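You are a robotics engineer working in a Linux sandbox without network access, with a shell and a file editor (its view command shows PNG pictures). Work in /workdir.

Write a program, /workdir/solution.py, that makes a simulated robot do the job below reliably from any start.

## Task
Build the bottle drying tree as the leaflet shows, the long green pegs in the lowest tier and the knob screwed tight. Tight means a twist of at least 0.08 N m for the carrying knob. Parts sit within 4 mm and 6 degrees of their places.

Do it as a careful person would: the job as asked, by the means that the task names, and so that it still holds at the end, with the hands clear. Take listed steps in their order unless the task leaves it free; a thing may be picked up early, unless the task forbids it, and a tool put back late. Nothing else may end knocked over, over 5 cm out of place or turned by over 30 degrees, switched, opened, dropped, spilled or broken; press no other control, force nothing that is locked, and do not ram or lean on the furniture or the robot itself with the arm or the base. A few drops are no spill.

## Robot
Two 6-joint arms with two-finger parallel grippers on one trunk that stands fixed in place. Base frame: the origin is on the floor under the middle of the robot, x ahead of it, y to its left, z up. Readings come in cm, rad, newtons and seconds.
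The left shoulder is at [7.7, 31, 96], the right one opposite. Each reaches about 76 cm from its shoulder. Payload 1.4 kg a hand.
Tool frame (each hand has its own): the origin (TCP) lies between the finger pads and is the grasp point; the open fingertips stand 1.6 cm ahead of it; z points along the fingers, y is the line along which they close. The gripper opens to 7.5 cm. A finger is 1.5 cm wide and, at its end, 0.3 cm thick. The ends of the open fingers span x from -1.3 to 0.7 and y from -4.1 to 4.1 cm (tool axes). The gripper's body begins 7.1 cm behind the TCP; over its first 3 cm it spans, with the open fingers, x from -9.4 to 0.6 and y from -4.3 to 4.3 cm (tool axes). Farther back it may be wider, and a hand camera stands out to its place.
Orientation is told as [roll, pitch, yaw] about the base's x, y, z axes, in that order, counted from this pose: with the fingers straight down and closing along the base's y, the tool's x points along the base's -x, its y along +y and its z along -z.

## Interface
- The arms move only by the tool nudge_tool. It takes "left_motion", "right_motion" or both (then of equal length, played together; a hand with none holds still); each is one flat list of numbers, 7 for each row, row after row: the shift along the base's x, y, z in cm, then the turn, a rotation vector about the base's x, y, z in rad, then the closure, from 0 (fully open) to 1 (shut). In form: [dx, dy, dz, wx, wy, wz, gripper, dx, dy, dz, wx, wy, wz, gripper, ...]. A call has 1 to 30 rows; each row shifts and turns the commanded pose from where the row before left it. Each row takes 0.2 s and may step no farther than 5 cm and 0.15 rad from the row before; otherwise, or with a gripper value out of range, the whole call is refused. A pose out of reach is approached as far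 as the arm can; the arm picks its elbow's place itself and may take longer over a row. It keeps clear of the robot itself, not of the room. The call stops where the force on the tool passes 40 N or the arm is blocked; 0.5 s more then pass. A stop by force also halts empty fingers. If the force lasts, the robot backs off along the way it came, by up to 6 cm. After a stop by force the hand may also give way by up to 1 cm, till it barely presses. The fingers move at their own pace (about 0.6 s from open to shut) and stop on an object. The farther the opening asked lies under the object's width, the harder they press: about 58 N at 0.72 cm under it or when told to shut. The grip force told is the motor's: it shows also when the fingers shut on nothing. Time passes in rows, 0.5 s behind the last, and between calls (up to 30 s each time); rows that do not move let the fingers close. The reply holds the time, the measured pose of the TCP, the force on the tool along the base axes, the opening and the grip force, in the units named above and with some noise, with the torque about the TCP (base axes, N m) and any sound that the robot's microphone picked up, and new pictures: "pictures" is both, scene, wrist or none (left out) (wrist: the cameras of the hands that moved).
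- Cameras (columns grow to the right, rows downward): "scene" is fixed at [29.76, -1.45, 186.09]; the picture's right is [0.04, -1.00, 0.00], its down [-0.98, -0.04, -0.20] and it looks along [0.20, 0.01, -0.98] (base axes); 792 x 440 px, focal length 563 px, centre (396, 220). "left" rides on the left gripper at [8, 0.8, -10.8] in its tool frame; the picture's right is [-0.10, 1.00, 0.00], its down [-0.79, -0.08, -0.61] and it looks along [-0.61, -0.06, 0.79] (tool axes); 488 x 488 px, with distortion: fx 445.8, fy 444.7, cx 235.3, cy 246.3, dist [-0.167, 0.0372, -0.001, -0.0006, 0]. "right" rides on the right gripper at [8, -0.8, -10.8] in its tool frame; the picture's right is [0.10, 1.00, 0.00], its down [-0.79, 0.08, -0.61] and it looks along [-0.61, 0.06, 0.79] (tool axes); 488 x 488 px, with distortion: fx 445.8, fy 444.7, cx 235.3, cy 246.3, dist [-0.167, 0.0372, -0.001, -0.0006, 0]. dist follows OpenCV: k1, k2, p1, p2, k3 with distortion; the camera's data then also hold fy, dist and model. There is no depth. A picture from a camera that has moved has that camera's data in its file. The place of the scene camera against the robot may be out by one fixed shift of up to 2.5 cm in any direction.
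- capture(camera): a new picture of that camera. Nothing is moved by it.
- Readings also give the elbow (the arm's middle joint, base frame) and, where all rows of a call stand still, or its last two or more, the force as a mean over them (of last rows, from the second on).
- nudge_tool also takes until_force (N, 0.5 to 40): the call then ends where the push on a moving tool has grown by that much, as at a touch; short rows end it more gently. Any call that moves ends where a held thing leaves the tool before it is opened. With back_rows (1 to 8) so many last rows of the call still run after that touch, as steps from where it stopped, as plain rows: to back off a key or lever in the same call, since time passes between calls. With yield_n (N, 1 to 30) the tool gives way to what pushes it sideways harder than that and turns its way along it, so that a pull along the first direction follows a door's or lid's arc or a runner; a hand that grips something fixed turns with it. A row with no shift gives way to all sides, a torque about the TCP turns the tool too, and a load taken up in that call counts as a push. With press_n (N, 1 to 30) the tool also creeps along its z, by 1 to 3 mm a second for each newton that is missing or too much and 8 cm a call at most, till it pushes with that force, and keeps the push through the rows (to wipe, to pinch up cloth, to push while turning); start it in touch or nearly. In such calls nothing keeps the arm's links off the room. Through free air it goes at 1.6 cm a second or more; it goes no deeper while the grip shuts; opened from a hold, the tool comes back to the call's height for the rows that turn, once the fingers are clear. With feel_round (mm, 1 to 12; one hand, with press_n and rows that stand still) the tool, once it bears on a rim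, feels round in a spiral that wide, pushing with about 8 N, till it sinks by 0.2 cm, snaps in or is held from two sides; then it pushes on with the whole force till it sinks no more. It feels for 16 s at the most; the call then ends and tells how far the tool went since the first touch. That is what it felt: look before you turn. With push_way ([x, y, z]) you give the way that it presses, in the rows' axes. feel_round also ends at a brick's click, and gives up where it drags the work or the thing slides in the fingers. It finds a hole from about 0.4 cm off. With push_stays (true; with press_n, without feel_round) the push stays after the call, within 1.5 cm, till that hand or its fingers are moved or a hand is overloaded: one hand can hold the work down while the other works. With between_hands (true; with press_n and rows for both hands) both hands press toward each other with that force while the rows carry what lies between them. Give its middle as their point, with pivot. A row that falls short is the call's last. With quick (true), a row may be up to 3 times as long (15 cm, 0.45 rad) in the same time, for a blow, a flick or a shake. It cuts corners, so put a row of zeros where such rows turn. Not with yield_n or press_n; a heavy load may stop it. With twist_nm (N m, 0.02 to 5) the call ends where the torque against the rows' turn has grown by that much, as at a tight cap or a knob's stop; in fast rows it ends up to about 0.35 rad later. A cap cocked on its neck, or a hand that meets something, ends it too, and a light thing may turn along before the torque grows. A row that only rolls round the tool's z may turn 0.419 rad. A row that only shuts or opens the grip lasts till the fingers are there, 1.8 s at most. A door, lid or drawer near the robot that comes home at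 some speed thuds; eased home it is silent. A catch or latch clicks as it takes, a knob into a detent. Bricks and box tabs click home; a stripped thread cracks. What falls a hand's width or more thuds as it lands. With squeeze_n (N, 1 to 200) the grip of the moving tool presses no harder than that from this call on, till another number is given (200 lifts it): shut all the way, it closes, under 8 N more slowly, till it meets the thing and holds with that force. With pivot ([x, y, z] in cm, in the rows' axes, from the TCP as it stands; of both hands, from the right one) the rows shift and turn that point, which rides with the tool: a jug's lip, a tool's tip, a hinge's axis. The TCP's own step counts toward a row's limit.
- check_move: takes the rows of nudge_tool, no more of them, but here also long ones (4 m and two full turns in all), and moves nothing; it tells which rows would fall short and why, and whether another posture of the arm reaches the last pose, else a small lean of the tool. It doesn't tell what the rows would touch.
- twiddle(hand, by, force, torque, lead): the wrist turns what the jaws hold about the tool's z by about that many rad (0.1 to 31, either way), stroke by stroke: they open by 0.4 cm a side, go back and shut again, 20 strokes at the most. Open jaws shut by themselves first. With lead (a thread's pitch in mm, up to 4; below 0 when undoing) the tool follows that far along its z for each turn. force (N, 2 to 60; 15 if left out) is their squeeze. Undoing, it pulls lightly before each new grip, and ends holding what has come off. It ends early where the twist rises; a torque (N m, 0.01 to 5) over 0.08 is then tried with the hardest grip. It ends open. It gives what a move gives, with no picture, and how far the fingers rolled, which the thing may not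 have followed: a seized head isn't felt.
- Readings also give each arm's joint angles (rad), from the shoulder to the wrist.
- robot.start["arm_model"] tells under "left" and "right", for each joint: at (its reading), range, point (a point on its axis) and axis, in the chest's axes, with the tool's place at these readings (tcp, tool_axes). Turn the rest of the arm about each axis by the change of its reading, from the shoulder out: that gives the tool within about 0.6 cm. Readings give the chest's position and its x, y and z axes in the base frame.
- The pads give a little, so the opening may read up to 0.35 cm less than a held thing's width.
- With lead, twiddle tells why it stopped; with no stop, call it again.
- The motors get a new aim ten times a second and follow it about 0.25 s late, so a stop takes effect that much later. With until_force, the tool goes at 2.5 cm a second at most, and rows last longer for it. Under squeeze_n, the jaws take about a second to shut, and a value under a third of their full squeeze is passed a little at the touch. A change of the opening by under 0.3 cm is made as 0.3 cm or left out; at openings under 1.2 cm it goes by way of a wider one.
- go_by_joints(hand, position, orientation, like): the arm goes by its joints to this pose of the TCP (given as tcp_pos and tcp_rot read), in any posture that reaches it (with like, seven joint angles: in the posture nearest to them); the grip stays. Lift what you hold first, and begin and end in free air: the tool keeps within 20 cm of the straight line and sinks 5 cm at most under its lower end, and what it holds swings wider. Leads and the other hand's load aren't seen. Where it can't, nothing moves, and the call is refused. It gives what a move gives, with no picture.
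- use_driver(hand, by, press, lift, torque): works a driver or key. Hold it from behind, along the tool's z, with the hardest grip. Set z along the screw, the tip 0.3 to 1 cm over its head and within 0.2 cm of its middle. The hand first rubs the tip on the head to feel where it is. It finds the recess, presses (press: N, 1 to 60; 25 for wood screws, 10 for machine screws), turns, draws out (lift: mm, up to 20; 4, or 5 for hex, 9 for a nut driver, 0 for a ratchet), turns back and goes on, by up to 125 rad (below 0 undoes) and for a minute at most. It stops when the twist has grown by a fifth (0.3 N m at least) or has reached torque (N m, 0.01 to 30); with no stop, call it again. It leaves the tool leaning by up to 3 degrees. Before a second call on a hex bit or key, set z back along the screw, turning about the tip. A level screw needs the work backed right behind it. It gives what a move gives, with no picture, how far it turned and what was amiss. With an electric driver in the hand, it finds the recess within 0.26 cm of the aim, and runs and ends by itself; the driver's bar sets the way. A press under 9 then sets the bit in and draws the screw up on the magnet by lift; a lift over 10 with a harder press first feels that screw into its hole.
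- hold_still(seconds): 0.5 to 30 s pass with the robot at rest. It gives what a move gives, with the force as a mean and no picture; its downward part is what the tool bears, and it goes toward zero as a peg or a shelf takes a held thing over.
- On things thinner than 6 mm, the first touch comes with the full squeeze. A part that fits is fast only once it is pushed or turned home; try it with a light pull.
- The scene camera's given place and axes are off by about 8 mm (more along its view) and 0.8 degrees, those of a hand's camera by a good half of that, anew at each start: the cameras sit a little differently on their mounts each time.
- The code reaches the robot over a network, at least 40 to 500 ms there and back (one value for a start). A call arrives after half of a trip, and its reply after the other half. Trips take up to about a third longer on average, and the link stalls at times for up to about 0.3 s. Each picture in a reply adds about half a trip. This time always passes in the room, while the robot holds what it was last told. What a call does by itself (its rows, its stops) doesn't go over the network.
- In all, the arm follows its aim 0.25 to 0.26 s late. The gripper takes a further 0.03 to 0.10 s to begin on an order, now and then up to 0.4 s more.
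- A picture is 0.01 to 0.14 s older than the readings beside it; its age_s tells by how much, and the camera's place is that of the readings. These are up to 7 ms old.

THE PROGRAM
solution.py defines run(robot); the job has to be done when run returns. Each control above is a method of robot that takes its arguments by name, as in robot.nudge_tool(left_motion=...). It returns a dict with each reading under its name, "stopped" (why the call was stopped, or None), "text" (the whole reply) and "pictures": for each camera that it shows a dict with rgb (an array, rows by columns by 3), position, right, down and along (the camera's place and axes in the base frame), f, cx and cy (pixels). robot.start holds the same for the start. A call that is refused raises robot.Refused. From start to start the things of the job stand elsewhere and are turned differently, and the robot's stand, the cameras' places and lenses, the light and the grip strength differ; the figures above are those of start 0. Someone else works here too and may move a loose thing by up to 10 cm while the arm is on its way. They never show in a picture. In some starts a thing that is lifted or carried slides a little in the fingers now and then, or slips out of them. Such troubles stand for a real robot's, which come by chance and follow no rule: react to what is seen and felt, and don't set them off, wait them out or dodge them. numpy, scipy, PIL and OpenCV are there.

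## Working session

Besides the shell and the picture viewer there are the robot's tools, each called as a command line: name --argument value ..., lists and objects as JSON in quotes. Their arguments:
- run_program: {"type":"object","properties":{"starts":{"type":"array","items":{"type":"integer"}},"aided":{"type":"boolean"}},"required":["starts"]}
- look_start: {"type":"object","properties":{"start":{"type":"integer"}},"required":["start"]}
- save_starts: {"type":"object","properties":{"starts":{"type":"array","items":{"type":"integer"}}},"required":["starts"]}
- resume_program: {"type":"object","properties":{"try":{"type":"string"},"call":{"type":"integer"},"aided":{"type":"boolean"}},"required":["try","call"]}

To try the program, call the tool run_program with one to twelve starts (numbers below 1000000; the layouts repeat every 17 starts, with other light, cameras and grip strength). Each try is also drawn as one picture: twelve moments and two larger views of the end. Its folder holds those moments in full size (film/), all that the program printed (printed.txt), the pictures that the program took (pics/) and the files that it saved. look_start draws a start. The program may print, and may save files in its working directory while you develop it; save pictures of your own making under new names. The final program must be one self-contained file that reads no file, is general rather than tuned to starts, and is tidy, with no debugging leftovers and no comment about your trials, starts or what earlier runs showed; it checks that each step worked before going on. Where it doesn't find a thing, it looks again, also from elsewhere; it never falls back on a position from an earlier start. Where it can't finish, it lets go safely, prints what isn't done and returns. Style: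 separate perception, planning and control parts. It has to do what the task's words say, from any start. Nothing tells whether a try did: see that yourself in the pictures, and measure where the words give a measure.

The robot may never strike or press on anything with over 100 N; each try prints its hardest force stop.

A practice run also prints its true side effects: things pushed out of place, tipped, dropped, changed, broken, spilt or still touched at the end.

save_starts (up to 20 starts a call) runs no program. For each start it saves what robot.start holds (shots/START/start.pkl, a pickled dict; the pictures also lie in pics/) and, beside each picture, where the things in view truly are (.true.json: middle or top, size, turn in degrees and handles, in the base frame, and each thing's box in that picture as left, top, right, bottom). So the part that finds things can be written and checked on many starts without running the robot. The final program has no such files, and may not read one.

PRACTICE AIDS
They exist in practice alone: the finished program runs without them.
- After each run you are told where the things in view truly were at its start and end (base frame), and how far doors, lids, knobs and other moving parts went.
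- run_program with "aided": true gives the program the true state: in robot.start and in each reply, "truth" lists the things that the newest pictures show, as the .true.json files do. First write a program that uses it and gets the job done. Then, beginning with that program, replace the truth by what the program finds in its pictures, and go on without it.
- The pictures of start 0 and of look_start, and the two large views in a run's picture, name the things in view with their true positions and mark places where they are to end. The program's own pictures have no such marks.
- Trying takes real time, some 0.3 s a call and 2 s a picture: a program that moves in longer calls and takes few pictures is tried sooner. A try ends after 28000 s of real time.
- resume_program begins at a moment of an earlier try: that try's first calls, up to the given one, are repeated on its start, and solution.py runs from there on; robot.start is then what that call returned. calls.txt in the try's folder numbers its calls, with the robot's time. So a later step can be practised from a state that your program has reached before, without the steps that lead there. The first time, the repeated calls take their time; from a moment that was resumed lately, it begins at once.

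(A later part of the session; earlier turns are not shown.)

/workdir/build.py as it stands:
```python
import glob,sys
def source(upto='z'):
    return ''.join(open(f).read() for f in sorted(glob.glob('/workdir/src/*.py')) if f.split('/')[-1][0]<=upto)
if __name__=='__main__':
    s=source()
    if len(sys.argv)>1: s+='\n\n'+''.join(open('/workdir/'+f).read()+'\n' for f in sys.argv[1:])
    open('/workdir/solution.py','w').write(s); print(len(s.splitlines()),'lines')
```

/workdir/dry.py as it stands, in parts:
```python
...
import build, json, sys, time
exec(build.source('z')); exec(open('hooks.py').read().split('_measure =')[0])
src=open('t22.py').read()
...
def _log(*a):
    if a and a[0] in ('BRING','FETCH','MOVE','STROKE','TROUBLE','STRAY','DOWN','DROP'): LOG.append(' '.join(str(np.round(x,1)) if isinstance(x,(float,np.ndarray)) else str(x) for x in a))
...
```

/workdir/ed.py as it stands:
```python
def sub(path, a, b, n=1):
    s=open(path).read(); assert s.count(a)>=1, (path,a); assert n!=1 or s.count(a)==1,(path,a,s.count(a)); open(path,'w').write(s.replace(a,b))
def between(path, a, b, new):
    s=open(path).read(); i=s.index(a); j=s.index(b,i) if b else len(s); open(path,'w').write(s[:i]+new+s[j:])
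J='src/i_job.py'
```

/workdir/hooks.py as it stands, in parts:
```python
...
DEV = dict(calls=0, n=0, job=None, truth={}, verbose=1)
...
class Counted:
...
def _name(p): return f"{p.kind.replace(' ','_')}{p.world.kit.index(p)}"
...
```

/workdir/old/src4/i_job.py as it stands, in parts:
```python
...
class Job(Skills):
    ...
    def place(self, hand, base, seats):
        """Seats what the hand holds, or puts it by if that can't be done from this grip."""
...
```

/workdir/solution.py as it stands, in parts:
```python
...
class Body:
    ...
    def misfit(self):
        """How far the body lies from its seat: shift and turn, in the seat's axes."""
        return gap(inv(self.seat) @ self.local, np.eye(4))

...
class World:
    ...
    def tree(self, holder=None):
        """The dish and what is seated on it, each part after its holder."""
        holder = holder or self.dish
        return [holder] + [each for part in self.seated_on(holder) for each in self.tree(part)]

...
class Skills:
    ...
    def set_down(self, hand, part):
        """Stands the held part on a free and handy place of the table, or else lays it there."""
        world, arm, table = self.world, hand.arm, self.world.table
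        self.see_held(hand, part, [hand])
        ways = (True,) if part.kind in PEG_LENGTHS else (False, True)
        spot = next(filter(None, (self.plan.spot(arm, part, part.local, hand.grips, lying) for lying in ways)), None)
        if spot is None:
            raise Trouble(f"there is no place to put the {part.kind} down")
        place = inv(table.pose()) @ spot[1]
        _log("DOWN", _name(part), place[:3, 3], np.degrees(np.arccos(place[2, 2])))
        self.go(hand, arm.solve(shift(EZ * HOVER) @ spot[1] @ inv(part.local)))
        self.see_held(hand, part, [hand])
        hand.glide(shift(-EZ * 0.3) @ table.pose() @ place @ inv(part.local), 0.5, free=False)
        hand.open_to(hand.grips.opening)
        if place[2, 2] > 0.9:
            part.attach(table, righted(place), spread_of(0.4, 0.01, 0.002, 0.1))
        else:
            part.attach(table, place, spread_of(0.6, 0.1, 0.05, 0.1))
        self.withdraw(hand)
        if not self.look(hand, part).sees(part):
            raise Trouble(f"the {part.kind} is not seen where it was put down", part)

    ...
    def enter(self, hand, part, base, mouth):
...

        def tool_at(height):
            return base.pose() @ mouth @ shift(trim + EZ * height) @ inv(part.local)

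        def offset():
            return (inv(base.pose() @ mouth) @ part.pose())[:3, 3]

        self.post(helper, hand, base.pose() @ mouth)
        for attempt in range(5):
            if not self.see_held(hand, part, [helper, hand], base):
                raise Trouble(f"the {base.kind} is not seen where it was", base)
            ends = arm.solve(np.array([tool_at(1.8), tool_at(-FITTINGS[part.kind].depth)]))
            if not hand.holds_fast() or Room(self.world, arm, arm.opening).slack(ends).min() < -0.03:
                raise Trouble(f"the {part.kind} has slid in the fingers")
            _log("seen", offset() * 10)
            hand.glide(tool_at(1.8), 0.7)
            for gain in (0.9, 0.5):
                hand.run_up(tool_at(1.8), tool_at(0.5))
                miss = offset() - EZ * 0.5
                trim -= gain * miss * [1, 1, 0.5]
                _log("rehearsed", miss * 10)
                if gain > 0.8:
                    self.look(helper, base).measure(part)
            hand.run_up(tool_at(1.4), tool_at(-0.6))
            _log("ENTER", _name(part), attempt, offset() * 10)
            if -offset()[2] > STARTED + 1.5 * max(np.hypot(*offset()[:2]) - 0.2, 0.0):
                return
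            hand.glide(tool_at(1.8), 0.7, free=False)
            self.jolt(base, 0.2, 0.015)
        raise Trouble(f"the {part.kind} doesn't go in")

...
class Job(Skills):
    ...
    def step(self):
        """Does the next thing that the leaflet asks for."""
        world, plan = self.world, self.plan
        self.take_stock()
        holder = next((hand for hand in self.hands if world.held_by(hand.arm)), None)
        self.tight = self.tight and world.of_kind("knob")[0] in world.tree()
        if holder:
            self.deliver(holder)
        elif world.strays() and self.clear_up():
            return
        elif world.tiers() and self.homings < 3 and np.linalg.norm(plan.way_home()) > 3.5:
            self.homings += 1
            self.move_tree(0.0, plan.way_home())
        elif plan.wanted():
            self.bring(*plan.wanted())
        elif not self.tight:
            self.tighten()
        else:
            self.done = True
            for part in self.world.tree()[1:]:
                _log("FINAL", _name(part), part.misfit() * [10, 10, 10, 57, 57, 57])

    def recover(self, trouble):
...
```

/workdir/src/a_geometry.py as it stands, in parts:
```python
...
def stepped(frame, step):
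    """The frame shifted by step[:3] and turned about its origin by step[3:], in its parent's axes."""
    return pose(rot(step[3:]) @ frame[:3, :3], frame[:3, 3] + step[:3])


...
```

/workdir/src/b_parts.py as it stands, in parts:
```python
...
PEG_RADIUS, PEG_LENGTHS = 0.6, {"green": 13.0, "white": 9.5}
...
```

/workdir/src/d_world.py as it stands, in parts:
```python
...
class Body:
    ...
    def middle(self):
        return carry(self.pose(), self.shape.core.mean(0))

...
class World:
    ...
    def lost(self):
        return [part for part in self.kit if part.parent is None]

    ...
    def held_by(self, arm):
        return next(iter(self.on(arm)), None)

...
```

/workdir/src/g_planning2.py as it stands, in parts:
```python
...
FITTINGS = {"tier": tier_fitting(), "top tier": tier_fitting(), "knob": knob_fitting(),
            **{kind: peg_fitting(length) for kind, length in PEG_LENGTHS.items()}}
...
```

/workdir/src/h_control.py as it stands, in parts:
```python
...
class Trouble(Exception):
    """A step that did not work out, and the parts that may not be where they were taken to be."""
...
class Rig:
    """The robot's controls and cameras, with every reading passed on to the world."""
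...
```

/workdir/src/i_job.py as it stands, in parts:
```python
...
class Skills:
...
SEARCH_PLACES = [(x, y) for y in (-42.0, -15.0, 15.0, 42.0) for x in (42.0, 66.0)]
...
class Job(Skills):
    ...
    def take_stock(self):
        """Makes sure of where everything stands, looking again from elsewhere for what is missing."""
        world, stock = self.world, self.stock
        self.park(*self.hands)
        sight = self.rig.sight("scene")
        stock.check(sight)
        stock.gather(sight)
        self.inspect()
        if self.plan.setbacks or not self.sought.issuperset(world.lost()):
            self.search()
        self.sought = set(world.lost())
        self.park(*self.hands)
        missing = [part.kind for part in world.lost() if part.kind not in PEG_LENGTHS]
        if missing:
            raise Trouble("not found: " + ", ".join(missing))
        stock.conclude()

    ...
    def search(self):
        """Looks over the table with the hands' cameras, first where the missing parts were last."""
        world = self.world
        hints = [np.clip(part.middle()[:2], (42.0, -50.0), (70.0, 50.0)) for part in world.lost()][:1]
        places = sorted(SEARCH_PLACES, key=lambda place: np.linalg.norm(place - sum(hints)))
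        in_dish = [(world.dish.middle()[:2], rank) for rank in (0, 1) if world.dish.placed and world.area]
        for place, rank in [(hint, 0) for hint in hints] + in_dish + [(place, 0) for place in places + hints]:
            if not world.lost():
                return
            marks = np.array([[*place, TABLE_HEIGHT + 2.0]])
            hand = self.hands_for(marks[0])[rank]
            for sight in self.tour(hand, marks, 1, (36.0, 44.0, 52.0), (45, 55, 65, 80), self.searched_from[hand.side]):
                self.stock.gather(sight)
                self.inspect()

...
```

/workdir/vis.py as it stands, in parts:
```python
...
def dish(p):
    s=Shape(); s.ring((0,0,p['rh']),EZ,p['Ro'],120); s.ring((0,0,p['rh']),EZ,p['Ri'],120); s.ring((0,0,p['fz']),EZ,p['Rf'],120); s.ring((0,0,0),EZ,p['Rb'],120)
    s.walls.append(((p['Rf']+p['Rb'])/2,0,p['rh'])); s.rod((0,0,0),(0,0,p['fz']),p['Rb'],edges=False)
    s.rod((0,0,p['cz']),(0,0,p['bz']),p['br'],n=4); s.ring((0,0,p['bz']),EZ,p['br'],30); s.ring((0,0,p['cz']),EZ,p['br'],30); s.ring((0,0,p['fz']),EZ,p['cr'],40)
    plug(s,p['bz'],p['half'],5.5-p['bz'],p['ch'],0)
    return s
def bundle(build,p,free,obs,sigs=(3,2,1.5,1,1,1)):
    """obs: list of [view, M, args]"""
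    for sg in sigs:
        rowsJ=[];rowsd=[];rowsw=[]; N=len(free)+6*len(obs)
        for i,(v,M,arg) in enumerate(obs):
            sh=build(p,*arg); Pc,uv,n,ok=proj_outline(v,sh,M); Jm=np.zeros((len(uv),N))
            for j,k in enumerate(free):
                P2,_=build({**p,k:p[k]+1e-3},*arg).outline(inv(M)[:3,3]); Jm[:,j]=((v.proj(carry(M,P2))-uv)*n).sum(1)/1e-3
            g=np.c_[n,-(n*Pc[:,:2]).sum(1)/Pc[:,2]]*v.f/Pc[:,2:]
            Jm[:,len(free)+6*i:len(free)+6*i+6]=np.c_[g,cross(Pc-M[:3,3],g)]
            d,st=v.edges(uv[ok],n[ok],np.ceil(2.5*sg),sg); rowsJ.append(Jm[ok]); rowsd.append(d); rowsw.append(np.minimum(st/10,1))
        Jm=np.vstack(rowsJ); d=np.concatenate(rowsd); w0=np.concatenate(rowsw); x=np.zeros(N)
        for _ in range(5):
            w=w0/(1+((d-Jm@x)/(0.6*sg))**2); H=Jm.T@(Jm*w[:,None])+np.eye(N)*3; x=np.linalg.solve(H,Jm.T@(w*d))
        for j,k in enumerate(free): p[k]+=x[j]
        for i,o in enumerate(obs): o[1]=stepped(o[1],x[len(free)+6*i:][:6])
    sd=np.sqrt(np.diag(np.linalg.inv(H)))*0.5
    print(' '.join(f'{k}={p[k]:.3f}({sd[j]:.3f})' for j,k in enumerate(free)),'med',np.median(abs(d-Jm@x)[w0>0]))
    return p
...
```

```bash
cd /workdir && python3 - <<'E'
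from ed import *
sub(J,'''            self.done = True
            for part in self.world.tree()[1:]:
                _log("FINAL", _name(part), part.misfit() * [10, 10, 10, 57, 57, 57])
''','''            self.done = True
''')
sub(J,"for attempt in range(5):","for _ in range(5):")
sub(J,'_log("ENTER", _name(part), attempt, offset() * 10)','_log("ENTER", _name(part), _, offset() * 10)')
sub(J,'np.degrees(np.arccos(place[2, 2])))','np.degrees(np.arccos(np.clip(place[2, 2], -1, 1))))')
open('build.py','w').write('''import glob,sys,re
def source(upto='z'):
    return ''.join(open(f).read() for f in sorted(glob.glob('/workdir/src/*.py')) if f.split('/')[-1][0]<=upto)
def clean(s):
    return ''.join(l for l in s.splitlines(True) if not re.match(r'\\s*(_log|_lead|checkpoint)\\(', l))
if __name__=='__main__':
    s=source()
    if len(sys.argv)>1: s+='\\n\\n'+''.join(open('/workdir/'+f).read()+'\\n' for f in sys.argv[1:])
    else: s=clean(s)
    compile(s,'solution.py','exec')
    open('/workdir/solution.py','w').write(s); print(len(s.splitlines()),'lines')
''')
open('hooks.py','a').write('''_shortfalls = Job.shortfalls
def shortfalls(self):
    for part in self.world.tree()[1:]: _log("FINAL", _name(part), part.misfit() * [10, 10, 10, 57, 57, 57])
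    return _shortfalls(self)
Job.shortfalls = shortfalls
''')
E
python3 build.py && grep -n "_log\|_name\|DEV\|checkpoint\|_lead(" solution.py; python3 -m pyflakes solution.py 2>&1 | head; cat x4.py; cat summ.py; cat dry.py
```

```text
2362 lines
python3.13: No module named pyflakes
def run(robot):
    job = Job(Counted(robot)); w = job.world
    rnd = np.random.default_rng(int(abs(robot.start['left_tcp_pos'][0]) * 100))
    job.step(); job.step()
    if not job.plan.tiers(): job.step()
    tier = job.plan.tiers()[0]
    kinds = ['green'] * 2 + ['white'] * 4 + ['green'] * 2 + ['white'] * 4 + ['tier', 'top tier', 'knob']
    call = job.rig.call
    for n, kind in enumerate(kinds):
        try:
            picks = job.plan.picks(kind)
            up = {'green': 0, 'white': 7.5 * rnd.integers(1, 3), 'tier': 0, 'top tier': 7.5, 'knob': 15}[kind]
            seats = [shift(EZ * up) @ s for s in (PEG_SEATS if kind in PEG_LENGTHS else [TIER_SEAT])]
            t = job.plan.transfer(kind, picks, tier, seats)
            if t is None: _log('NOWAY', kind); continue
            hand = job.pick(t[1]); part = t[1].part
            seat = job.plan.seating(hand.arm, part, tier, seats)
            if seat is None: seat = t[2]
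            goal = hand.arm.solve(tier.pose() @ seat @ shift(EZ * (FITTINGS[kind].depth + HOVER)) @ inv(part.local))
            share = rnd.uniform(0.05, 0.9); start = part.pose()[:3, 3]; state = {}
            def cut(control, **a):
                m = a[hand.side + '_motion']
                if 'k' not in state: state['k'] = int(share * len(m) / 7)
                for k in range(max(state['k'], 0), len(m) // 7): m[7 * k + 6] = 1 - (hand.grips.width + 1.5) / 7.5
                state['k'] -= len(m) // 7
                return call(control, **a)
            job.rig.call = cut; part.lose()
            try: job.go(hand, goal)
            except Trouble as e: _log('TROUBLE', e)
            job.rig.call = call
            hand.open_to(7.0); hand.grips = None
            job.park(hand); job.rig.call('hold_still', seconds=3)
            job.look('scene')
            _log('DROP', DEV['calls'], _name(part), round(share, 2), 'from', start, 'up', up)
            checkpoint(job, 'drop')
        except Trouble as e:
            _log('TROUBLE', DEV['calls'], e); job.recover(); job.park(*job.hands)
    for place in np.array(SEARCH_PLACES + [w.dish.pose()[:3, 3]] * 2):
        hand = job.nearest_hand(place); job.park(job.other(hand))
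        for sight in job.tour(hand, place, 2, (34.0, 42.0), (45, 55, 65, 80), []): checkpoint(job, 'view ' + hand.side)
    job.park(*job.hands)
import sys,glob,re,numpy as np
for R in sorted(glob.glob('runs/'+sys.argv[1]+'*')):
    L=open(R+'/log.txt').read().split('\n'); g=lambda t:[l for l in L if l.startswith(t)]
    E=g('ENTER'); S=g('SCREW')
    print('##',R,'seated',len(g('SEATED')),'unseen',sum('False' in l for l in g('SEATED')),'retries',sum(l.split()[2]!='0' for l in E),'strokes',len(S),'moves',len(g('MOVE')),g('== CHECK')[-1][3:] if g('== CHECK') else '')
    for l in L:
        if l.startswith(('TROUBLE','TEXT','ASTRAY','LOSE','FETCH','STRAY')) or (l.startswith('INSPECTED') and '[]' not in l): print('   ',l[:170])
    for l in S[-2:]: print('   ',l[:100])
    F=[np.array(l.split('[')[1].strip(']').split(),float) for l in g('FINAL')]
    if F: print('    final',len(F),np.abs(F).max(0).round(1))
"""Kinematic dry run: no pictures, perfect arms; tests the planning logic."""
import build, json, sys, time
exec(build.source('z')); exec(open('hooks.py').read().split('_measure =')[0])
src=open('t22.py').read()
LOG=[]
def _log(*a):
    if a and a[0] in ('BRING','FETCH','MOVE','STROKE','TROUBLE','STRAY','DOWN','DROP'): LOG.append(' '.join(str(np.round(x,1)) if isinstance(x,(float,np.ndarray)) else str(x) for x in a))
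def checkpoint(*a): pass
def layout(n):
    import os
    if os.path.exists('layouts.pkl'): return pickle.load(open('layouts.pkl','rb'))[n]
    L={}
    for k in range(17):
        st=pickle.load(open(f'shots/{k}/start.pkl','rb')); w=World(st); S=Stock(w); S.gather(Sight(w,w.scene_camera,st['pictures']['scene']))
        T=json.load(open(f'shots/{k}/pics/000_scene.true.json'))['things']; TT=[t for t in T if 'tier' in t['name']]
        off=np.median([min((np.array(t['centre'][:2])-p.pose()[:2,3] for t in TT),key=np.linalg.norm) for p in w.of_kind('bare tier')],0)
        o=[({'drip dish':'dish','tree tier':'tier','top tier':'top tier'}[t['name']],*t['centre'][:2],np.radians(t['yaw'])) for t in T if 'peg' not in t['name'] and 'knob' not in t['name']]
        o+=[(p.kind,*(p.pose()[:2,3]+off),heading(p.pose())) for p in w.of_kind('rack','knob')]
        L[k]=o; print(k,[(a[0],round(a[1]),round(a[2])) for a in o if a[0] in('rack','knob')])
    pickle.dump(L,open('layouts.pkl','wb')); return L[n]
class FakeFit: sound=True; share=1
class FakeSight:
    class D(dict):
        def __missing__(s,k): return FakeFit
    fits=D()
    def measure(s,p): return True
    def sees(s,p): return True
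def choose_place(*a): pass
STAT={}
_route=Room.route
def route(self,goal):
    r=_route(self,goal)
    if r is None:
        import traceback; E=np.array([self.arm.posture(),goal]); LOG.append('TROUBLE x ROUTE '+'>'.join(f.name for f in traceback.extract_stack()[-4:-1])+f' {self.clearance(E)} {self.arm.tool(E)[:,:3,3].round().tolist()} {E[1]}')
    return r
Room.route=route
def follow(self,postures,free=True):
    arm=self.arm; P=np.array(postures); room=Room(arm.world,arm,arm.opening)
    STAT['slack']=min(STAT.get('slack',9),room.slack(P).min()); STAT['rows']=STAT.get('rows',0)+len(P)+4
    if room.slack(P).min()<-0.02:
        import traceback; LOG.append('TROUBLE x SLACK '+'>'.join(f.name for f in traceback.extract_stack()[-5:-1])+str(P[room.slack(P).argmin()]))
    room.obstacles=next(a for a in arm.world.arms.values() if a is not arm).solids(); hand=len(room.balls[5])
    links=arm.base()@np.array(arm.chain.links(P)); C=np.concatenate([room.balls[k][:,:3]@links[k,:,:3,:3].swapaxes(1,2)+links[k,:,None,:3,3] for k in room.balls],1)
    n=len(room.radii)-(len(balls_of(arm.world.held_by(arm).shape.solids)) if arm.world.held_by(arm) else 0)
    STAT['apart']=min(STAT.get('apart',9),room.obstacles.clearance(C[:,:n],room.radii[:n],9).min())
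    arm.reading=P[-1].copy(); arm.terms=arm.error_terms(arm.reading,arm.drive)
_wp=watching_post
def watching_post(world,arm,marks,other):
    q=_wp(world,arm,marks,other); target=marks.mean(0)
    if q is None: LOG.append('TROUBLE x NOPOST'); return q
    eye=(arm.tool(q)@arm.camera.local)[:3,3]; bl=sum((e.solids() for e in world.arms.values() if e is not arm),world.solids())
    STAT.setdefault('post',[]).append((np.linalg.norm(eye-target),bl.hide(marks+1.2*unit(eye-target),eye).mean(),abs(unit(eye-target)@unit(other-target))))
    return q
def open_to(self,opening,squeeze=0):
    self.arm.opening=opening if opening else self.grips.width; return self.arm.opening
Hand.follow=follow; Hand.open_to=open_to; Rig.sight=lambda s,n: FakeSight()
Job.take_stock=lambda s: s.park(*s.hands)
def screw(s,knob):
    st=s.plan.stroke(knob)
    if st is None: raise Trouble('no stroke')
    _log('STROKE',np.degrees(st[1]))
Job.screw=screw
def make(n,seed=0):
    st=pickle.load(open(f'shots/{n}/start.pkl','rb'))
    class R: start=st; Refused=KeyError
    job=Job(R); w=job.world; rng=np.random.default_rng(seed*100+n); free=list(w.kit); off=rng.uniform(-2,2,2)*(seed>0)
    L=layout(n); moved=rng.integers(len(L)) if seed else -1
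    for i,(kind,x,y,yaw) in sorted(enumerate(L),key=lambda e:e[0]==moved):
        p=next(p for p in free if p.kind=={'dish':'bare dish','tier':'bare tier','top tier':'bare tier'}.get(kind,kind)); free.remove(p); p.kind=kind
        if seed and kind!='rack': yaw=rng.uniform(0,6.3)
        d=off
        if i==moved:
            for _ in range(50):
                a=rng.uniform(0,6.3); d=off+rng.uniform(5,10)*np.array([np.cos(a),np.sin(a)]); T=w.table.pose()@upright(x+d[0],y+d[1],0,yaw)
                if w.solids().clearance(carry(T,p.shape.outline(50*EZ)[0]),np.zeros(1)).min()>1.5 and 36<x+d[0]-p.shape.girth/2 and np.hypot(x+d[0]-6,abs(y+d[1])-30)<70: break
            else: d=off
        p.attach(w.table,upright(x+d[0],y+d[1],0,yaw),0.0)
    for r in w.of_kind('rack'):
        P=sorted(w.on(r),key=lambda p:-p.pose()[0,3]//3*100-p.pose()[1,3]*np.sign(r.pose()[1,3]))
        for i,p in enumerate(P): p.kind='green' if i<2 else 'white'
    for a in w.arms.values(): a.errors[:]=0; a._moved_to(PARKED.copy())
    P=np.array([p.local[:2,3] for p in w.on(w.table)]); w.area=P.min(0),P.max(0)
    return job
if __name__=='__main__':
    seed=int(sys.argv[1]); print_=print; print=lambda *a:None
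    for n in map(int,sys.argv[2:]):
        LOG.clear(); STAT.clear(); t=time.process_time(); job=make(n,seed); job.inspect=lambda: None; job.build()
        print_(f"== {n}/{seed} tight={job.tight} moves={sum(l.startswith('MOVE') for l in LOG)} rows={STAT.get('rows')} slack={STAT.get('slack',0):.2f} home={job.world.dish.pose()[:2,3].round()} apart={STAT.get('apart',0):.1f} post={np.max(STAT.get('post',[[0]]),0)} cpu={time.process_time()-t:.0f}",
               [l for l in LOG if l.startswith(('FETCH','STROKE'))],'maxcost',max([float(l.split('(')[-1].split(')')[0]) if 0 else float(l.split('float64(')[1].split(')')[0]) for l in LOG if l.startswith('BRING') and 'float64' in l] or [0]),sorted(set(l.split(' ',2)[2] for l in LOG if l.startswith('TROUBLE'))),flush=True)
        open(f'dry/{seed}_{n}.txt','w').write('\n'.join(LOG))
```

```bash
cd /workdir && grep -h "STOPPED\|TROUBLE" runs/*/log.txt | sed 's/[0-9]\+/N/g' | sort | uniq -c | sort -rn | head -20; grep -l "STOPPED" runs/*/log.txt; cat > x5.py <<'E'
DROP = dict(p=0.3, side=None, rnd=None, first=None)
_pick = Skills.pick
def pick(self, grasp):
    usual = grasp.grips is FITTINGS[grasp.part.kind].grips
    hand = _pick(self, grasp)
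    p = DROP['p'] * (1.0 if grasp.part.kind in PEG_LENGTHS else 1.5)
    DROP['side'] = hand.side if usual and DROP['rnd'].random() < p else None
    return hand
Skills.pick = pick
_call = Rig.call
def call(self, control, **a):
    side = DROP['side']
    if side and side + '_motion' in a and len(a[side + '_motion']) > 7 * 5:
        DROP['side'] = None
        hand = self.hands[side]; m = np.reshape(a[side + '_motion'], (-1, 7)); part = self.world.held_by(hand.arm)
        if part:
            k = DROP['rnd'].integers(1, min(10, len(m) - 2)); m = m[:k + 2].copy(); m[k:, 6] = 1 - min(hand.grips.width + 1.5, 7.5) / 7.5
            _call(self, control, **{side + '_motion': m.ravel().tolist()})
            for row in m: hand.aim = stepped(hand.aim, row[:6])
            _call(self, control, **{side + '_motion': [0, 0, 0, 0, 0, 0, 1.0] * 3})
            _log('DROP', DEV['calls'], _name(part), 'row', k, 'at', part.middle())
            raise Trouble('dropped on purpose')
    return _call(self, control, **a)
Rig.call = call
_run = run
def run(robot):
    DROP['rnd'] = np.random.default_rng(int(abs(robot.start['left_tcp_pos'][0] * robot.start['right_tcp_pos'][1]) * 1000) + 1)
    _run(Counted(robot))
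E
python3 - <<'E'
from ed import *
sub('summ.py',"if l.startswith(('TROUBLE','TEXT','ASTRAY','LOSE','FETCH','STRAY')) or (l.startswith('INSPECTED') and '[]' not in l): print('   ',l[:170])",
"if 'on purpose' in l: continue\n        if l.startswith(('TROUBLE','TEXT','ASTRAY','FETCH','STRAY','DROP','DOWN')) or (l.startswith('INSPECTED') and 'needed 0' not in l): print('   ',l.replace('np.float64','')[:150])")
E
python3 build.py hooks.py x5.py
```

```text
     17 TROUBLE N the white is not seen where it was
      7 TROUBLE N not found: rack
      6 TROUBLE N the left arm has no free way
      6 TROUBLE N the knob is not seen where it was
      6 TROUBLE N not found: top tier
      5 TROUBLE N not found: green
      4 TROUBLE N the green is not seen where it was
      2 TROUBLE N the tier is not seen where it was
      2 TROUBLE N the knob is not seen on the tree
      2 TROUBLE N the green has missed its seat
      1 TROUBLE the knob is not seen on the tree
      1 TROUBLE N the white has missed its seat
      1 TROUBLE N the tier is not seen where it was put down
      1 TROUBLE N the tier has slid in the fingers
      1 TROUBLE N the right arm was stopped: stopped in row N (right hand): the held thing left the tool; the commanded pose is now the measured one
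      1 TROUBLE N the left arm was stopped: stopped in row N (left hand): the held thing left the tool; the commanded pose is now the measured one
      1 TROUBLE N the green doesn't go in
      1 TROUBLE N the fingers shut to N.N cm on the knob
      1 STOPPED N nudge_tool stopped in row N (right hand): the held thing left the tool; the commanded pose is now the measured one
      1 STOPPED N nudge_tool stopped in row N (left hand): the held thing left the tool; the commanded pose is now the measured one
runs/015_start17/log.txt
runs/015_start23/log.txt
2496 lines
```

run_program --starts '[201,202,203,205]' --aided true

```text
start 201: the program crashed; ended at 344 s after 128 calls; force stops 0; side effects: none; picture: runs/024_start201/film.png
truly, at the start (base frame, cm): drip dish middle [61.5, 7.0, 76.7], turned -90.0 degrees; tree tier middle [72.7, 28.6, 78.7], turned 76.0 degrees; long bottle peg middle [47.3, -24.7, 81.3], turned -97.0 degrees; long bottle peg middle [47.9, -20.1, 81.3], turned -97.0 degrees; long bottle peg middle [53.7, 33.8, 81.3], turned -94.0 degrees; long bottle peg middle [53.4, 29.2, 81.3], turned -94.0 degrees; tree tier middle [61.7, 47.4, 78.7], turned -139.0 degrees; short bottle peg middle [42.6, -24.1, 79.5], turned -97.0 degrees; short bottle peg middle [43.2, -19.5, 79.5], turned -97.0 degrees; short bottle peg middle [43.8, -14.9, 79.5], turned -97.0 degrees; short bottle peg middle [48.5, -15.6, 79.5], turned -97.0 degrees; top tier middle [67.8, -12.6, 78.4], turned 83.0 degrees; short bottle peg middle [48.3, 24.9, 79.5], turned -94.0 degrees; short bottle peg middle [48.6, 29.5, 79.5], turned -94.0 degrees; short bottle peg middle [48.9, 34.1, 79.5], turned -94.0 degrees; short bottle peg middle [53.1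, 24.6, 79.5], turned -94.0 degrees
truly, at the end (base frame, cm): drip dish middle [61.5, 7.0, 76.7], turned -90.0 degrees; tree tier middle [74.2, 28.6, 78.7], turned -16.0 degrees; long bottle peg middle [47.3, -24.7, 81.3], turned -97.0 degrees; long bottle peg middle [47.9, -20.1, 81.3], turned -97.0 degrees; long bottle peg middle [53.7, 33.8, 81.3], turned -94.0 degrees; long bottle peg middle [53.4, 29.2, 81.3], turned -94.0 degrees; tree tier middle [75.5, 44.9, 76.9], turned -59.0 degrees; short bottle peg middle [42.6, -24.1, 79.5], turned -97.0 degrees; short bottle peg middle [43.2, -19.5, 79.5], turned -97.0 degrees; short bottle peg middle [43.8, -14.9, 79.5], turned -97.0 degrees; short bottle peg middle [48.5, -15.6, 79.5], turned -97.0 degrees; top tier middle [67.8, -12.6, 78.4], turned 83.0 degrees; short bottle peg middle [48.3, 24.9, 79.5], turned -94.0 degrees; short bottle peg middle [48.6, 29.5, 79.5], turned -94.0 degrees; short bottle peg middle [48.9, 34.1, 79.5], turned -94.0 degrees; short bottle peg middle [53.1, 24.6, 79.5], turned -94.0 degrees
Setback: dropped on purpose
Setback: dropped on purpose
Traceback (most recent call last):
  File "solution.py", line 2495, in run
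    _run(Counted(robot))
    ~~~~^^^^^^^^^^^^^^^^
  File "solution.py", line 2379, in run
    job.build()
    ~~~~~~~~~^^
  File "solution.py", line 2345, in build
    self.step()
    ~~~~~~~~~^^
  File "solution.py", line 2309, in step
    self.take_stock()
    ~~~~~~~~~~~~~~~^^
  File "solution.py", line 2188, in take_stock
    self.search()
    ~~~~~~~~~~~^^
  File "solution.py", line 2238, in search
    places = sorted(SEARCH_PLACES, key=lambda place: np.linalg.norm(place - sum(hints)))
  File "solution.py", line 2238, in <lambda>
    places = sorted(SEARCH_PLACES, key=lambda place: np.linalg.norm(place - sum(hints)))
                                                                    ~~~~~~^~~~~~~~~~~~
TypeError: unsupported operand type(s) for -: 'tuple' and 'int'

start 202: the program crashed; ended at 239 s after 78 calls; force stops 0; side effects: none; picture: runs/024_start202/film.png
truly, at the start (base frame, cm): drip dish middle [60.6, 0.4, 76.7], turned -89.0 degrees; tree tier middle [59.5, 22.0, 78.7], turned -64.0 degrees; long bottle peg middle [42.1, -19.1, 81.3], turned -96.0 degrees; long bottle peg middle [42.6, -14.5, 81.3], turned -96.0 degrees; long bottle peg middle [43.4, 34.3, 81.3], turned -75.0 degrees; long bottle peg middle [44.5, 29.8, 81.3], turned -75.0 degrees; tree tier middle [61.0, 40.1, 78.7], turned 37.0 degrees; short bottle peg middle [37.3, -18.6, 79.5], turned -96.0 degrees; short bottle peg middle [37.8, -14.0, 79.5], turned -96.0 degrees; short bottle peg middle [38.3, -9.4, 79.5], turned -96.0 degrees; short bottle peg middle [43.0, -9.9, 79.5], turned -96.0 degrees; top tier middle [64.7, -21.2, 78.4], turned 26.0 degrees; short bottle peg middle [41.0, 24.1, 79.5], turned -75.0 degrees; short bottle peg middle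 [39.9, 28.6, 79.5], turned -75.0 degrees; short bottle peg middle [38.7, 33.0, 79.5], turned -75.0 degrees; short bottle peg middle [45.7, 25.4, 79.5], turned -75.0 degrees
truly, at the end (base frame, cm): drip dish middle [60.6, 0.4, 76.7], turned -89.0 degrees; tree tier middle [59.5, 22.0, 78.7], turned -64.0 degrees; long bottle peg middle [42.1, -19.1, 81.3], turned -96.0 degrees; long bottle peg middle [42.6, -14.5, 81.3], turned -96.0 degrees; long bottle peg middle [43.4, 34.3, 81.3], turned -75.0 degrees; long bottle peg middle [44.5, 29.8, 81.3], turned -75.0 degrees; tree tier middle [51.0, 40.7, 76.9], turned 101.0 degrees; short bottle peg middle [37.3, -18.6, 79.5], turned -96.0 degrees; short bottle peg middle [37.8, -14.0, 79.5], turned -96.0 degrees; short bottle peg middle [38.3, -9.4, 79.5], turned -96.0 degrees; short bottle peg middle [43.0, -9.9, 79.5], turned -96.0 degrees; top tier middle [64.7, -21.2, 78.4], turned 26.0 degrees; short bottle peg middle [41.0, 24.1, 79.5], turned -75.0 degrees; short bottle peg middle [39.9, 28.6, 79.5], turned -75.0 degrees; short bottle peg middle [38.7, 33.0, 79.5], turned -75.0 degrees; short bottle peg middle [45.7, 25.4, 79.5], turned -75.0 degrees
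Setback: dropped on purpose
Traceback (most recent call last):
  File "solution.py", line 2495, in run
    _run(Counted(robot))
    ~~~~^^^^^^^^^^^^^^^^
  File "solution.py", line 2379, in run
    job.build()
    ~~~~~~~~~^^
  File "solution.py", line 2345, in build
    self.step()
    ~~~~~~~~~^^
  File "solution.py", line 2309, in step
    self.take_stock()
    ~~~~~~~~~~~~~~~^^
  File "solution.py", line 2188, in take_stock
    self.search()
    ~~~~~~~~~~~^^
  File "solution.py", line 2238, in search
    places = sorted(SEARCH_PLACES, key=lambda place: np.linalg.norm(place - sum(hints)))
  File "solution.py", line 2238, in <lambda>
    places = sorted(SEARCH_PLACES, key=lambda place: np.linalg.norm(place - sum(hints)))
                                                                    ~~~~~~^~~~~~~~~~~~
TypeError: unsupported operand type(s) for -: 'tuple' and 'int'

start 203: the program crashed; ended at 337 s after 132 calls; force stops 0; side effects: bt peg02 is still touched; picture: runs/024_start203/film.png
truly, at the start (base frame, cm): drip dish middle [53.1, 8.2, 76.7], turned 22.0 degrees; tree tier middle [76.9, 27.7, 78.7], turned -99.0 degrees; long bottle peg middle [51.8, -29.0, 81.3], turned -98.0 degrees; long bottle peg middle [52.4, -24.5, 81.3], turned -98.0 degrees; long bottle peg middle [44.5, 40.2, 81.3], turned -89.0 degrees; long bottle peg middle [44.6, 35.6, 81.3], turned -89.0 degrees; tree tier middle [58.1, 43.8, 78.7], turned 71.0 degrees; short bottle peg middle [47.0, -28.4, 79.5], turned -98.0 degrees; short bottle peg middle [47.7, -23.8, 79.5], turned -98.0 degrees; short bottle peg middle [48.3, -19.3, 79.5], turned -98.0 degrees; short bottle peg middle [53.1, -19.9, 79.5], turned -98.0 degrees; top tier middle [62.9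, -25.4, 78.4], turned -7.0 degrees; short bottle peg middle [39.9, 30.9, 79.5], turned -89.0 degrees; short bottle peg middle [39.8, 35.5, 79.5], turned -89.0 degrees; short bottle peg middle [39.7, 40.1, 79.5], turned -89.0 degrees; short bottle peg middle [44.7, 31.0, 79.5], turned -89.0 degrees
truly, at the end (base frame, cm): drip dish middle [52.5, -0.4, 76.7], turned 23.0 degrees; tree tier middle [76.9, 27.7, 78.7], turned -99.0 degrees; long bottle peg middle [51.8, -29.0, 81.3], turned -98.0 degrees; long bottle peg middle [52.4, -24.5, 81.3], turned -98.0 degrees; long bottle peg middle [42.2, 44.8, 100.5], turned -117.0 degrees; long bottle peg middle [44.6, 35.6, 81.3], turned -88.0 degrees; tree tier middle [52.5, -0.4, 82.2], turned 23.0 degrees; short bottle peg middle [47.0, -28.4, 79.5], turned -98.0 degrees; short bottle peg middle [47.7, -23.8, 79.5], turned -98.0 degrees; short bottle peg middle [48.3, -19.3, 79.5], turned -98.0 degrees; short bottle peg middle [53.1, -19.9, 79.5], turned -98.0 degrees; top tier middle [62.9, -25.4, 78.4], turned -7.0 degrees; short bottle peg middle [39.9, 30.9, 79.5], turned -88.0 degrees; short bottle peg middle [39.8, 35.5, 79.5], turned -88.0 degrees; short bottle peg middle [39.7, 40.1, 79.5], turned -88.0 degrees; short bottle peg middle [44.7, 31.0, 79.5], turned -88.0 degrees
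Setback: the green has missed its seat
Traceback (most recent call last):
  File "solution.py", line 2495, in run
    _run(Counted(robot))
    ~~~~^^^^^^^^^^^^^^^^
  File "solution.py", line 2379, in run
    job.build()
    ~~~~~~~~~^^
  File "solution.py", line 2345, in build
    self.step()
    ~~~~~~~~~^^
  File "solution.py", line 2309, in step
    self.take_stock()
    ~~~~~~~~~~~~~~~^^
  File "solution.py", line 2188, in take_stock
    self.search()
    ~~~~~~~~~~~^^
  File "solution.py", line 2238, in search
    places = sorted(SEARCH_PLACES, key=lambda place: np.linalg.norm(place - sum(hints)))
  File "solution.py", line 2238, in <lambda>
    places = sorted(SEARCH_PLACES, key=lambda place: np.linalg.norm(place - sum(hints)))
                                                                    ~~~~~~^~~~~~~~~~~~
TypeError: unsupported operand type(s) for -: 'tuple' and 'int'

start 205: the program crashed; ended at 722 s after 296 calls; force stops 0; side effects: none; picture: runs/024_start205/film.png
truly, at the start (base frame, cm): drip dish middle [58.5, 0.8, 76.7], turned 94.0 degrees; tree tier middle [73.7, 22.8, 78.7], turned -14.0 degrees; long bottle peg middle [42.5, -28.3, 81.3], turned -124.0 degrees; long bottle peg middle [45.1, -24.4, 81.3], turned -124.0 degrees; long bottle peg middle [48.4, 32.1, 81.3], turned -99.0 degrees; long bottle peg middle [47.7, 27.5, 81.3], turned -99.0 degrees; tree tier middle [71.7, 36.2, 78.7], turned -6.0 degrees; short bottle peg middle [38.5, -25.6, 79.5], turned -124.0 degrees; short bottle peg middle [41.1, -21.8, 79.5], turned -124.0 degrees; short bottle peg middle [43.6, -17.9, 79.5], turned -124.0 degrees; short bottle peg middle [47.6, -20.6, 79.5], turned -124.0 degrees; top tier middle [66.9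, -20.2, 78.4], turned -94.0 degrees; short bottle peg middle [42.2, 23.7, 79.5], turned -99.0 degrees; short bottle peg middle [42.9, 28.3, 79.5], turned -99.0 degrees; short bottle peg middle [43.6, 32.8, 79.5], turned -99.0 degrees; short bottle peg middle [47.0, 23.0, 79.5], turned -99.0 degrees
truly, at the end (base frame, cm): drip dish middle [49.6, -0.2, 76.7], turned -180.0 degrees; tree tier middle [49.6, -0.3, 89.7], turned -45.0 degrees; long bottle peg middle [49.6, -7.3, 84.1], turned -24.0 degrees; long bottle peg middle [56.6, -0.3, 84.1], turned -77.0 degrees; long bottle peg middle [42.6, -0.3, 84.1], turned -66.0 degrees; long bottle peg middle [49.7, 6.8, 84.1], turned -102.0 degrees; tree tier middle [49.6, -0.2, 82.2], turned 90.0 degrees; short bottle peg middle [38.3, -25.5, 79.5], turned -123.0 degrees; short bottle peg middle [40.9, -21.7, 79.5], turned -123.0 degrees; short bottle peg middle [43.4, -17.8, 79.5], turned -123.0 degrees; short bottle peg middle [37.3, -15.8, 76.2], turned -117.0 degrees; top tier middle [66.9, -20.2, 78.4], turned -94.0 degrees; short bottle peg middle [42.2, 23.6, 79.5], turned -99.0 degrees; short bottle peg middle [43.0, 28.2, 79.5], turned -99.0 degrees; short bottle peg middle [43.7, 32.7, 79.5], turned -99.0 degrees; short bottle peg middle [45.5, 3.9, 90.3], turned -128.0 degrees
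Setback: dropped on purpose
Traceback (most recent call last):
  File "solution.py", line 2495, in run
    _run(Counted(robot))
    ~~~~^^^^^^^^^^^^^^^^
  File "solution.py", line 2379, in run
    job.build()
    ~~~~~~~~~^^
  File "solution.py", line 2345, in build
    self.step()
    ~~~~~~~~~^^
  File "solution.py", line 2309, in step
    self.take_stock()
    ~~~~~~~~~~~~~~~^^
  File "solution.py", line 2188, in take_stock
    self.search()
    ~~~~~~~~~~~^^
  File "solution.py", line 2238, in search
    places = sorted(SEARCH_PLACES, key=lambda place: np.linalg.norm(place - sum(hints)))
  File "solution.py", line 2238, in <lambda>
    places = sorted(SEARCH_PLACES, key=lambda place: np.linalg.norm(place - sum(hints)))
                                                                    ~~~~~~^~~~~~~~~~~~
TypeError: unsupported operand type(s) for -: 'tuple' and 'int'
```

```bash
cd /workdir && python3 - <<'E'
from ed import *
sub(J,'''        hints = [np.clip(part.middle()[:2], (42.0, -50.0), (70.0, 50.0)) for part in world.lost()][:1]
        places = sorted(SEARCH_PLACES, key=lambda place: np.linalg.norm(place - sum(hints)))
        in_dish = [(world.dish.middle()[:2], rank) for rank in (0, 1) if world.dish.placed and world.area]
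        for place, rank in [(hint, 0) for hint in hints] + in_dish + [(place, 0) for place in places + hints]:''','''        hint = np.clip(world.lost()[0].middle()[:2], (42.0, -50.0), (70.0, 50.0))
        places = sorted(SEARCH_PLACES, key=lambda place: np.linalg.norm(place - hint))
        in_dish = [(world.dish.middle()[:2], rank) for rank in (0, 1) if world.dish.placed and world.area]
        for place, rank in [(hint, 0), *in_dish, *((place, 0) for place in places), (hint, 0)]:''')
sub(J,"if self.plan.setbacks or not self.sought.issuperset(world.lost()):","if set(world.lost()) - (set() if self.plan.setbacks else self.sought):")
E
python3 summ.py 024; grep -n "BRING green" runs/024_start203/log.txt; sed -n '/BRING green/,$p' runs/024_start203/log.txt | head -70
```

```text
## runs/024_start201 seated 0 unseen 0 retries 0 strokes 0 moves 0 CHECKPOINT 117 trouble t=312.4 cpu=31
    TEXT 68 nudge_tool ['heard: thud']
    DROP 69 tier15 row 9 at [64.16 26.33 93.2 ]
    INSPECTED 79 tier16 needed 1 misses 3 [72.49 28.24 76.48] [-0. -0.  1.]
    STRAY 90 [('tier15', 'table')] ((1.71), 'tier15', 'left', 65, 1.9)
    DOWN tier15 [55.16 48.37  0.26] 7.999999999999889
    DROP 117 tier15 row 4 at [63.75 36.96 86.04]
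## runs/024_start202 seated 0 unseen 0 retries 0 strokes 0 moves 0 CHECKPOINT 69 trouble t=211.7 cpu=16
    DROP 69 tier17 row 2 at [62.25 33.79 85.01]
## runs/024_start203 seated 1 unseen 0 retries 0 strokes 0 moves 1 CHECKPOINT 123 trouble t=311.9 cpu=21
    TROUBLE 123 the green has missed its seat
## runs/024_start205 seated 7 unseen 0 retries 0 strokes 0 moves 2 CHECKPOINT 283 trouble t=676.6 cpu=35
    DROP 283 white13 row 5 at [ 45.66 -17.98  90.71]
160:BRING green (np.float64(0.27), 'green10', 'left', 10)
BRING green (np.float64(0.27), 'green10', 'left', 10)
   c106 rack8        BAD sh0.15 q1.00 t1.00 s0.2 mm[ 0.6 -0.   0.1] deg[-0.   0.   0.1]
   c106 green10      ok  sh0.79 q0.92 t0.98 s1.8 mm[0.6 0.3 1.3] deg[-0.4  0.2  0.1]
REACH green10 [ 1.54 -0.73  0.47]
   c114 dish0        ok  sh0.16 q0.79 t1.00 s0.2 mm[0.5 0.6 0.6] deg[-0.1  0.   0. ]
   c114 tier16       ok  sh0.88 q0.75 t0.93 s0.7 mm[-0.1  0.3  0.2] deg[-0.1  0.1 -0. ]
   c115 dish0        ok  sh0.33 q0.77 t1.00 s0.8 mm[-0.6  0.2 -0.5] deg[-0.  -0.1 -0. ]
   c115 tier16       ok  sh0.81 q0.83 t1.00 s1.4 mm[-0.1 -0.2  0.6] deg[-0.  -0.1 -0. ]
   c115 green10      ok  sh0.69 q0.92 t1.00 s1.2 mm[ 0.6 -0.6  3. ] deg[-1.1  0.5  0.4]
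   c115 green10      ok  sh0.66 q0.78 t0.90 s0.7 mm[-1.2 -0.2 -0. ] deg[ 0.3 -0.6 -0.6]
seen [ 0.06 -2.87 30.82]
rehearsed [-1.08  0.74  0.31]
   c118 dish0        ok  sh0.17 q0.78 t1.00 s0.5 mm[-0.  -0.3 -0.1] deg[ 0. -0.  0.]
   c118 tier16       ok  sh0.88 q0.73 t0.92 s0.3 mm[-0.   0.   0.2] deg[-0.1  0.   0. ]
   c118 green10      ok  sh0.76 q0.95 t1.00 s0.7 mm[0.4 0.1 0.3] deg[-0.   0.1 -0.1]
rehearsed [ 0.67 -0.82  0.88]
ENTER green10 0 [-0.05 -0.41 -2.52]
   c122 dish0        BAD sh0.17 q0.14 t1.00 s24.3 mm[-10.4  -0.4 -10.3] deg[0.  0.4 0. ]
   c122 tier16       BAD sh0.88 q0.21 t0.90 s11.5 mm[-8.3 -0.1 -5.6] deg[-0.   0.2  0. ]
   c122 green10      ok  sh0.68 q0.91 t1.00 s0.2 mm[-0.8  0.1  1.4] deg[-0.2  0.2 -0.2]
BOTTOM [-7.17 16.48  5.21] 16.993470199511822 False
TROUBLE 123 the green has missed its seat
== CHECKPOINT 123 trouble t=311.9 cpu=21
   c128 dish0        BAD sh0.71 q0.42 t0.84 s25.3 mm[15.2 -1.5  0.3] deg[-0.  -0.1 -0.2]
LOSE 128 dish0 [50.03  1.95 73.83]
   c128 rack1        ok  sh0.95 q0.98 t1.00 s0.9 mm[-0.3  0.  -1.2] deg[-0.1  0.1  0. ]
   c128 rack8        ok  sh0.95 q0.96 t0.99 s0.5 mm[-0.   0.4 -0.8] deg[-0.1 -0.1 -0. ]
   c128 top_tier15   ok  sh1.00 q0.80 t1.00 s0.1 mm[0.1 0.1 0.3] deg[-0. -0. -0.]
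   c128 tier17       ok  sh1.00 q0.73 t1.00 s0.2 mm[-0.  -0.   0.1] deg[ 0.   0.1 -0. ]
   c128 knob18       ok  sh1.00 q0.88 t0.79 s0.2 mm[ 0.1 -0.1  0.1] deg[-0. -0.  0.]
ADOPT 128 dish0 1.64 [51.6   0.   75.84] [0. 0. 1.] False
   c128 dish0        ok  sh0.71 q0.84 t1.00 s0.3 mm[ 3.3 -0.2  0.2] deg[ 0.1 -0.   0. ]
   c130 dish0        ok  sh0.53 q0.81 t1.00 s0.5 mm[ 0.9  0.  -0.2] deg[-0.   0.1  0.1]
   c130 tier16       ok  sh0.98 q0.83 t1.00 s2.2 mm[0.1 0.2 0.3] deg[ 0.1 -1.8  1.2]
   c130 rack8        ok  sh0.16 q0.99 t1.00 s0.1 mm[0.1 0.3 0.1] deg[-0.   0.1 -0. ]
   c130 tier17       ok  sh1.00 q0.79 t1.00 s0.6 mm[0.5 0.1 0.4] deg[ 0.  0. -0.]
   view dish0 1.6
   c132 dish0        ok  sh0.61 q0.78 t1.00 s0.8 mm[-1.1  0.2 -0.3] deg[-0.  -0.  -0.1]
   c132 tier16       ok  sh0.98 q0.83 t1.00 s1.3 mm[0.1 0.2 0.5] deg[-0.2 -0.1  0.1]
   c132 rack1        ok  sh0.20 q0.98 t1.00 s0.1 mm[0.2 0.1 0.1] deg[-0.  0. -0.]
   c132 top_tier15   ok  sh0.60 q0.86 t1.00 s1.3 mm[-0.5  0.3  0.1] deg[-0.1 -0.1  0.1]
   c132 tier17       ok  sh0.37 q0.84 t1.00 s1.3 mm[0.7 0.5 0. ] deg[0.  0.1 0.1]
   c132 knob18       ok  sh0.47 q0.68 t1.00 s0.3 mm[0.  0.2 0.1] deg[ 0.  0. -0.]
   view dish0 1.57
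INSPECTED 132 dish0 needed 0 misses 0 [51.71 -0.26 75.83] [ 0. -0.  1.]
```

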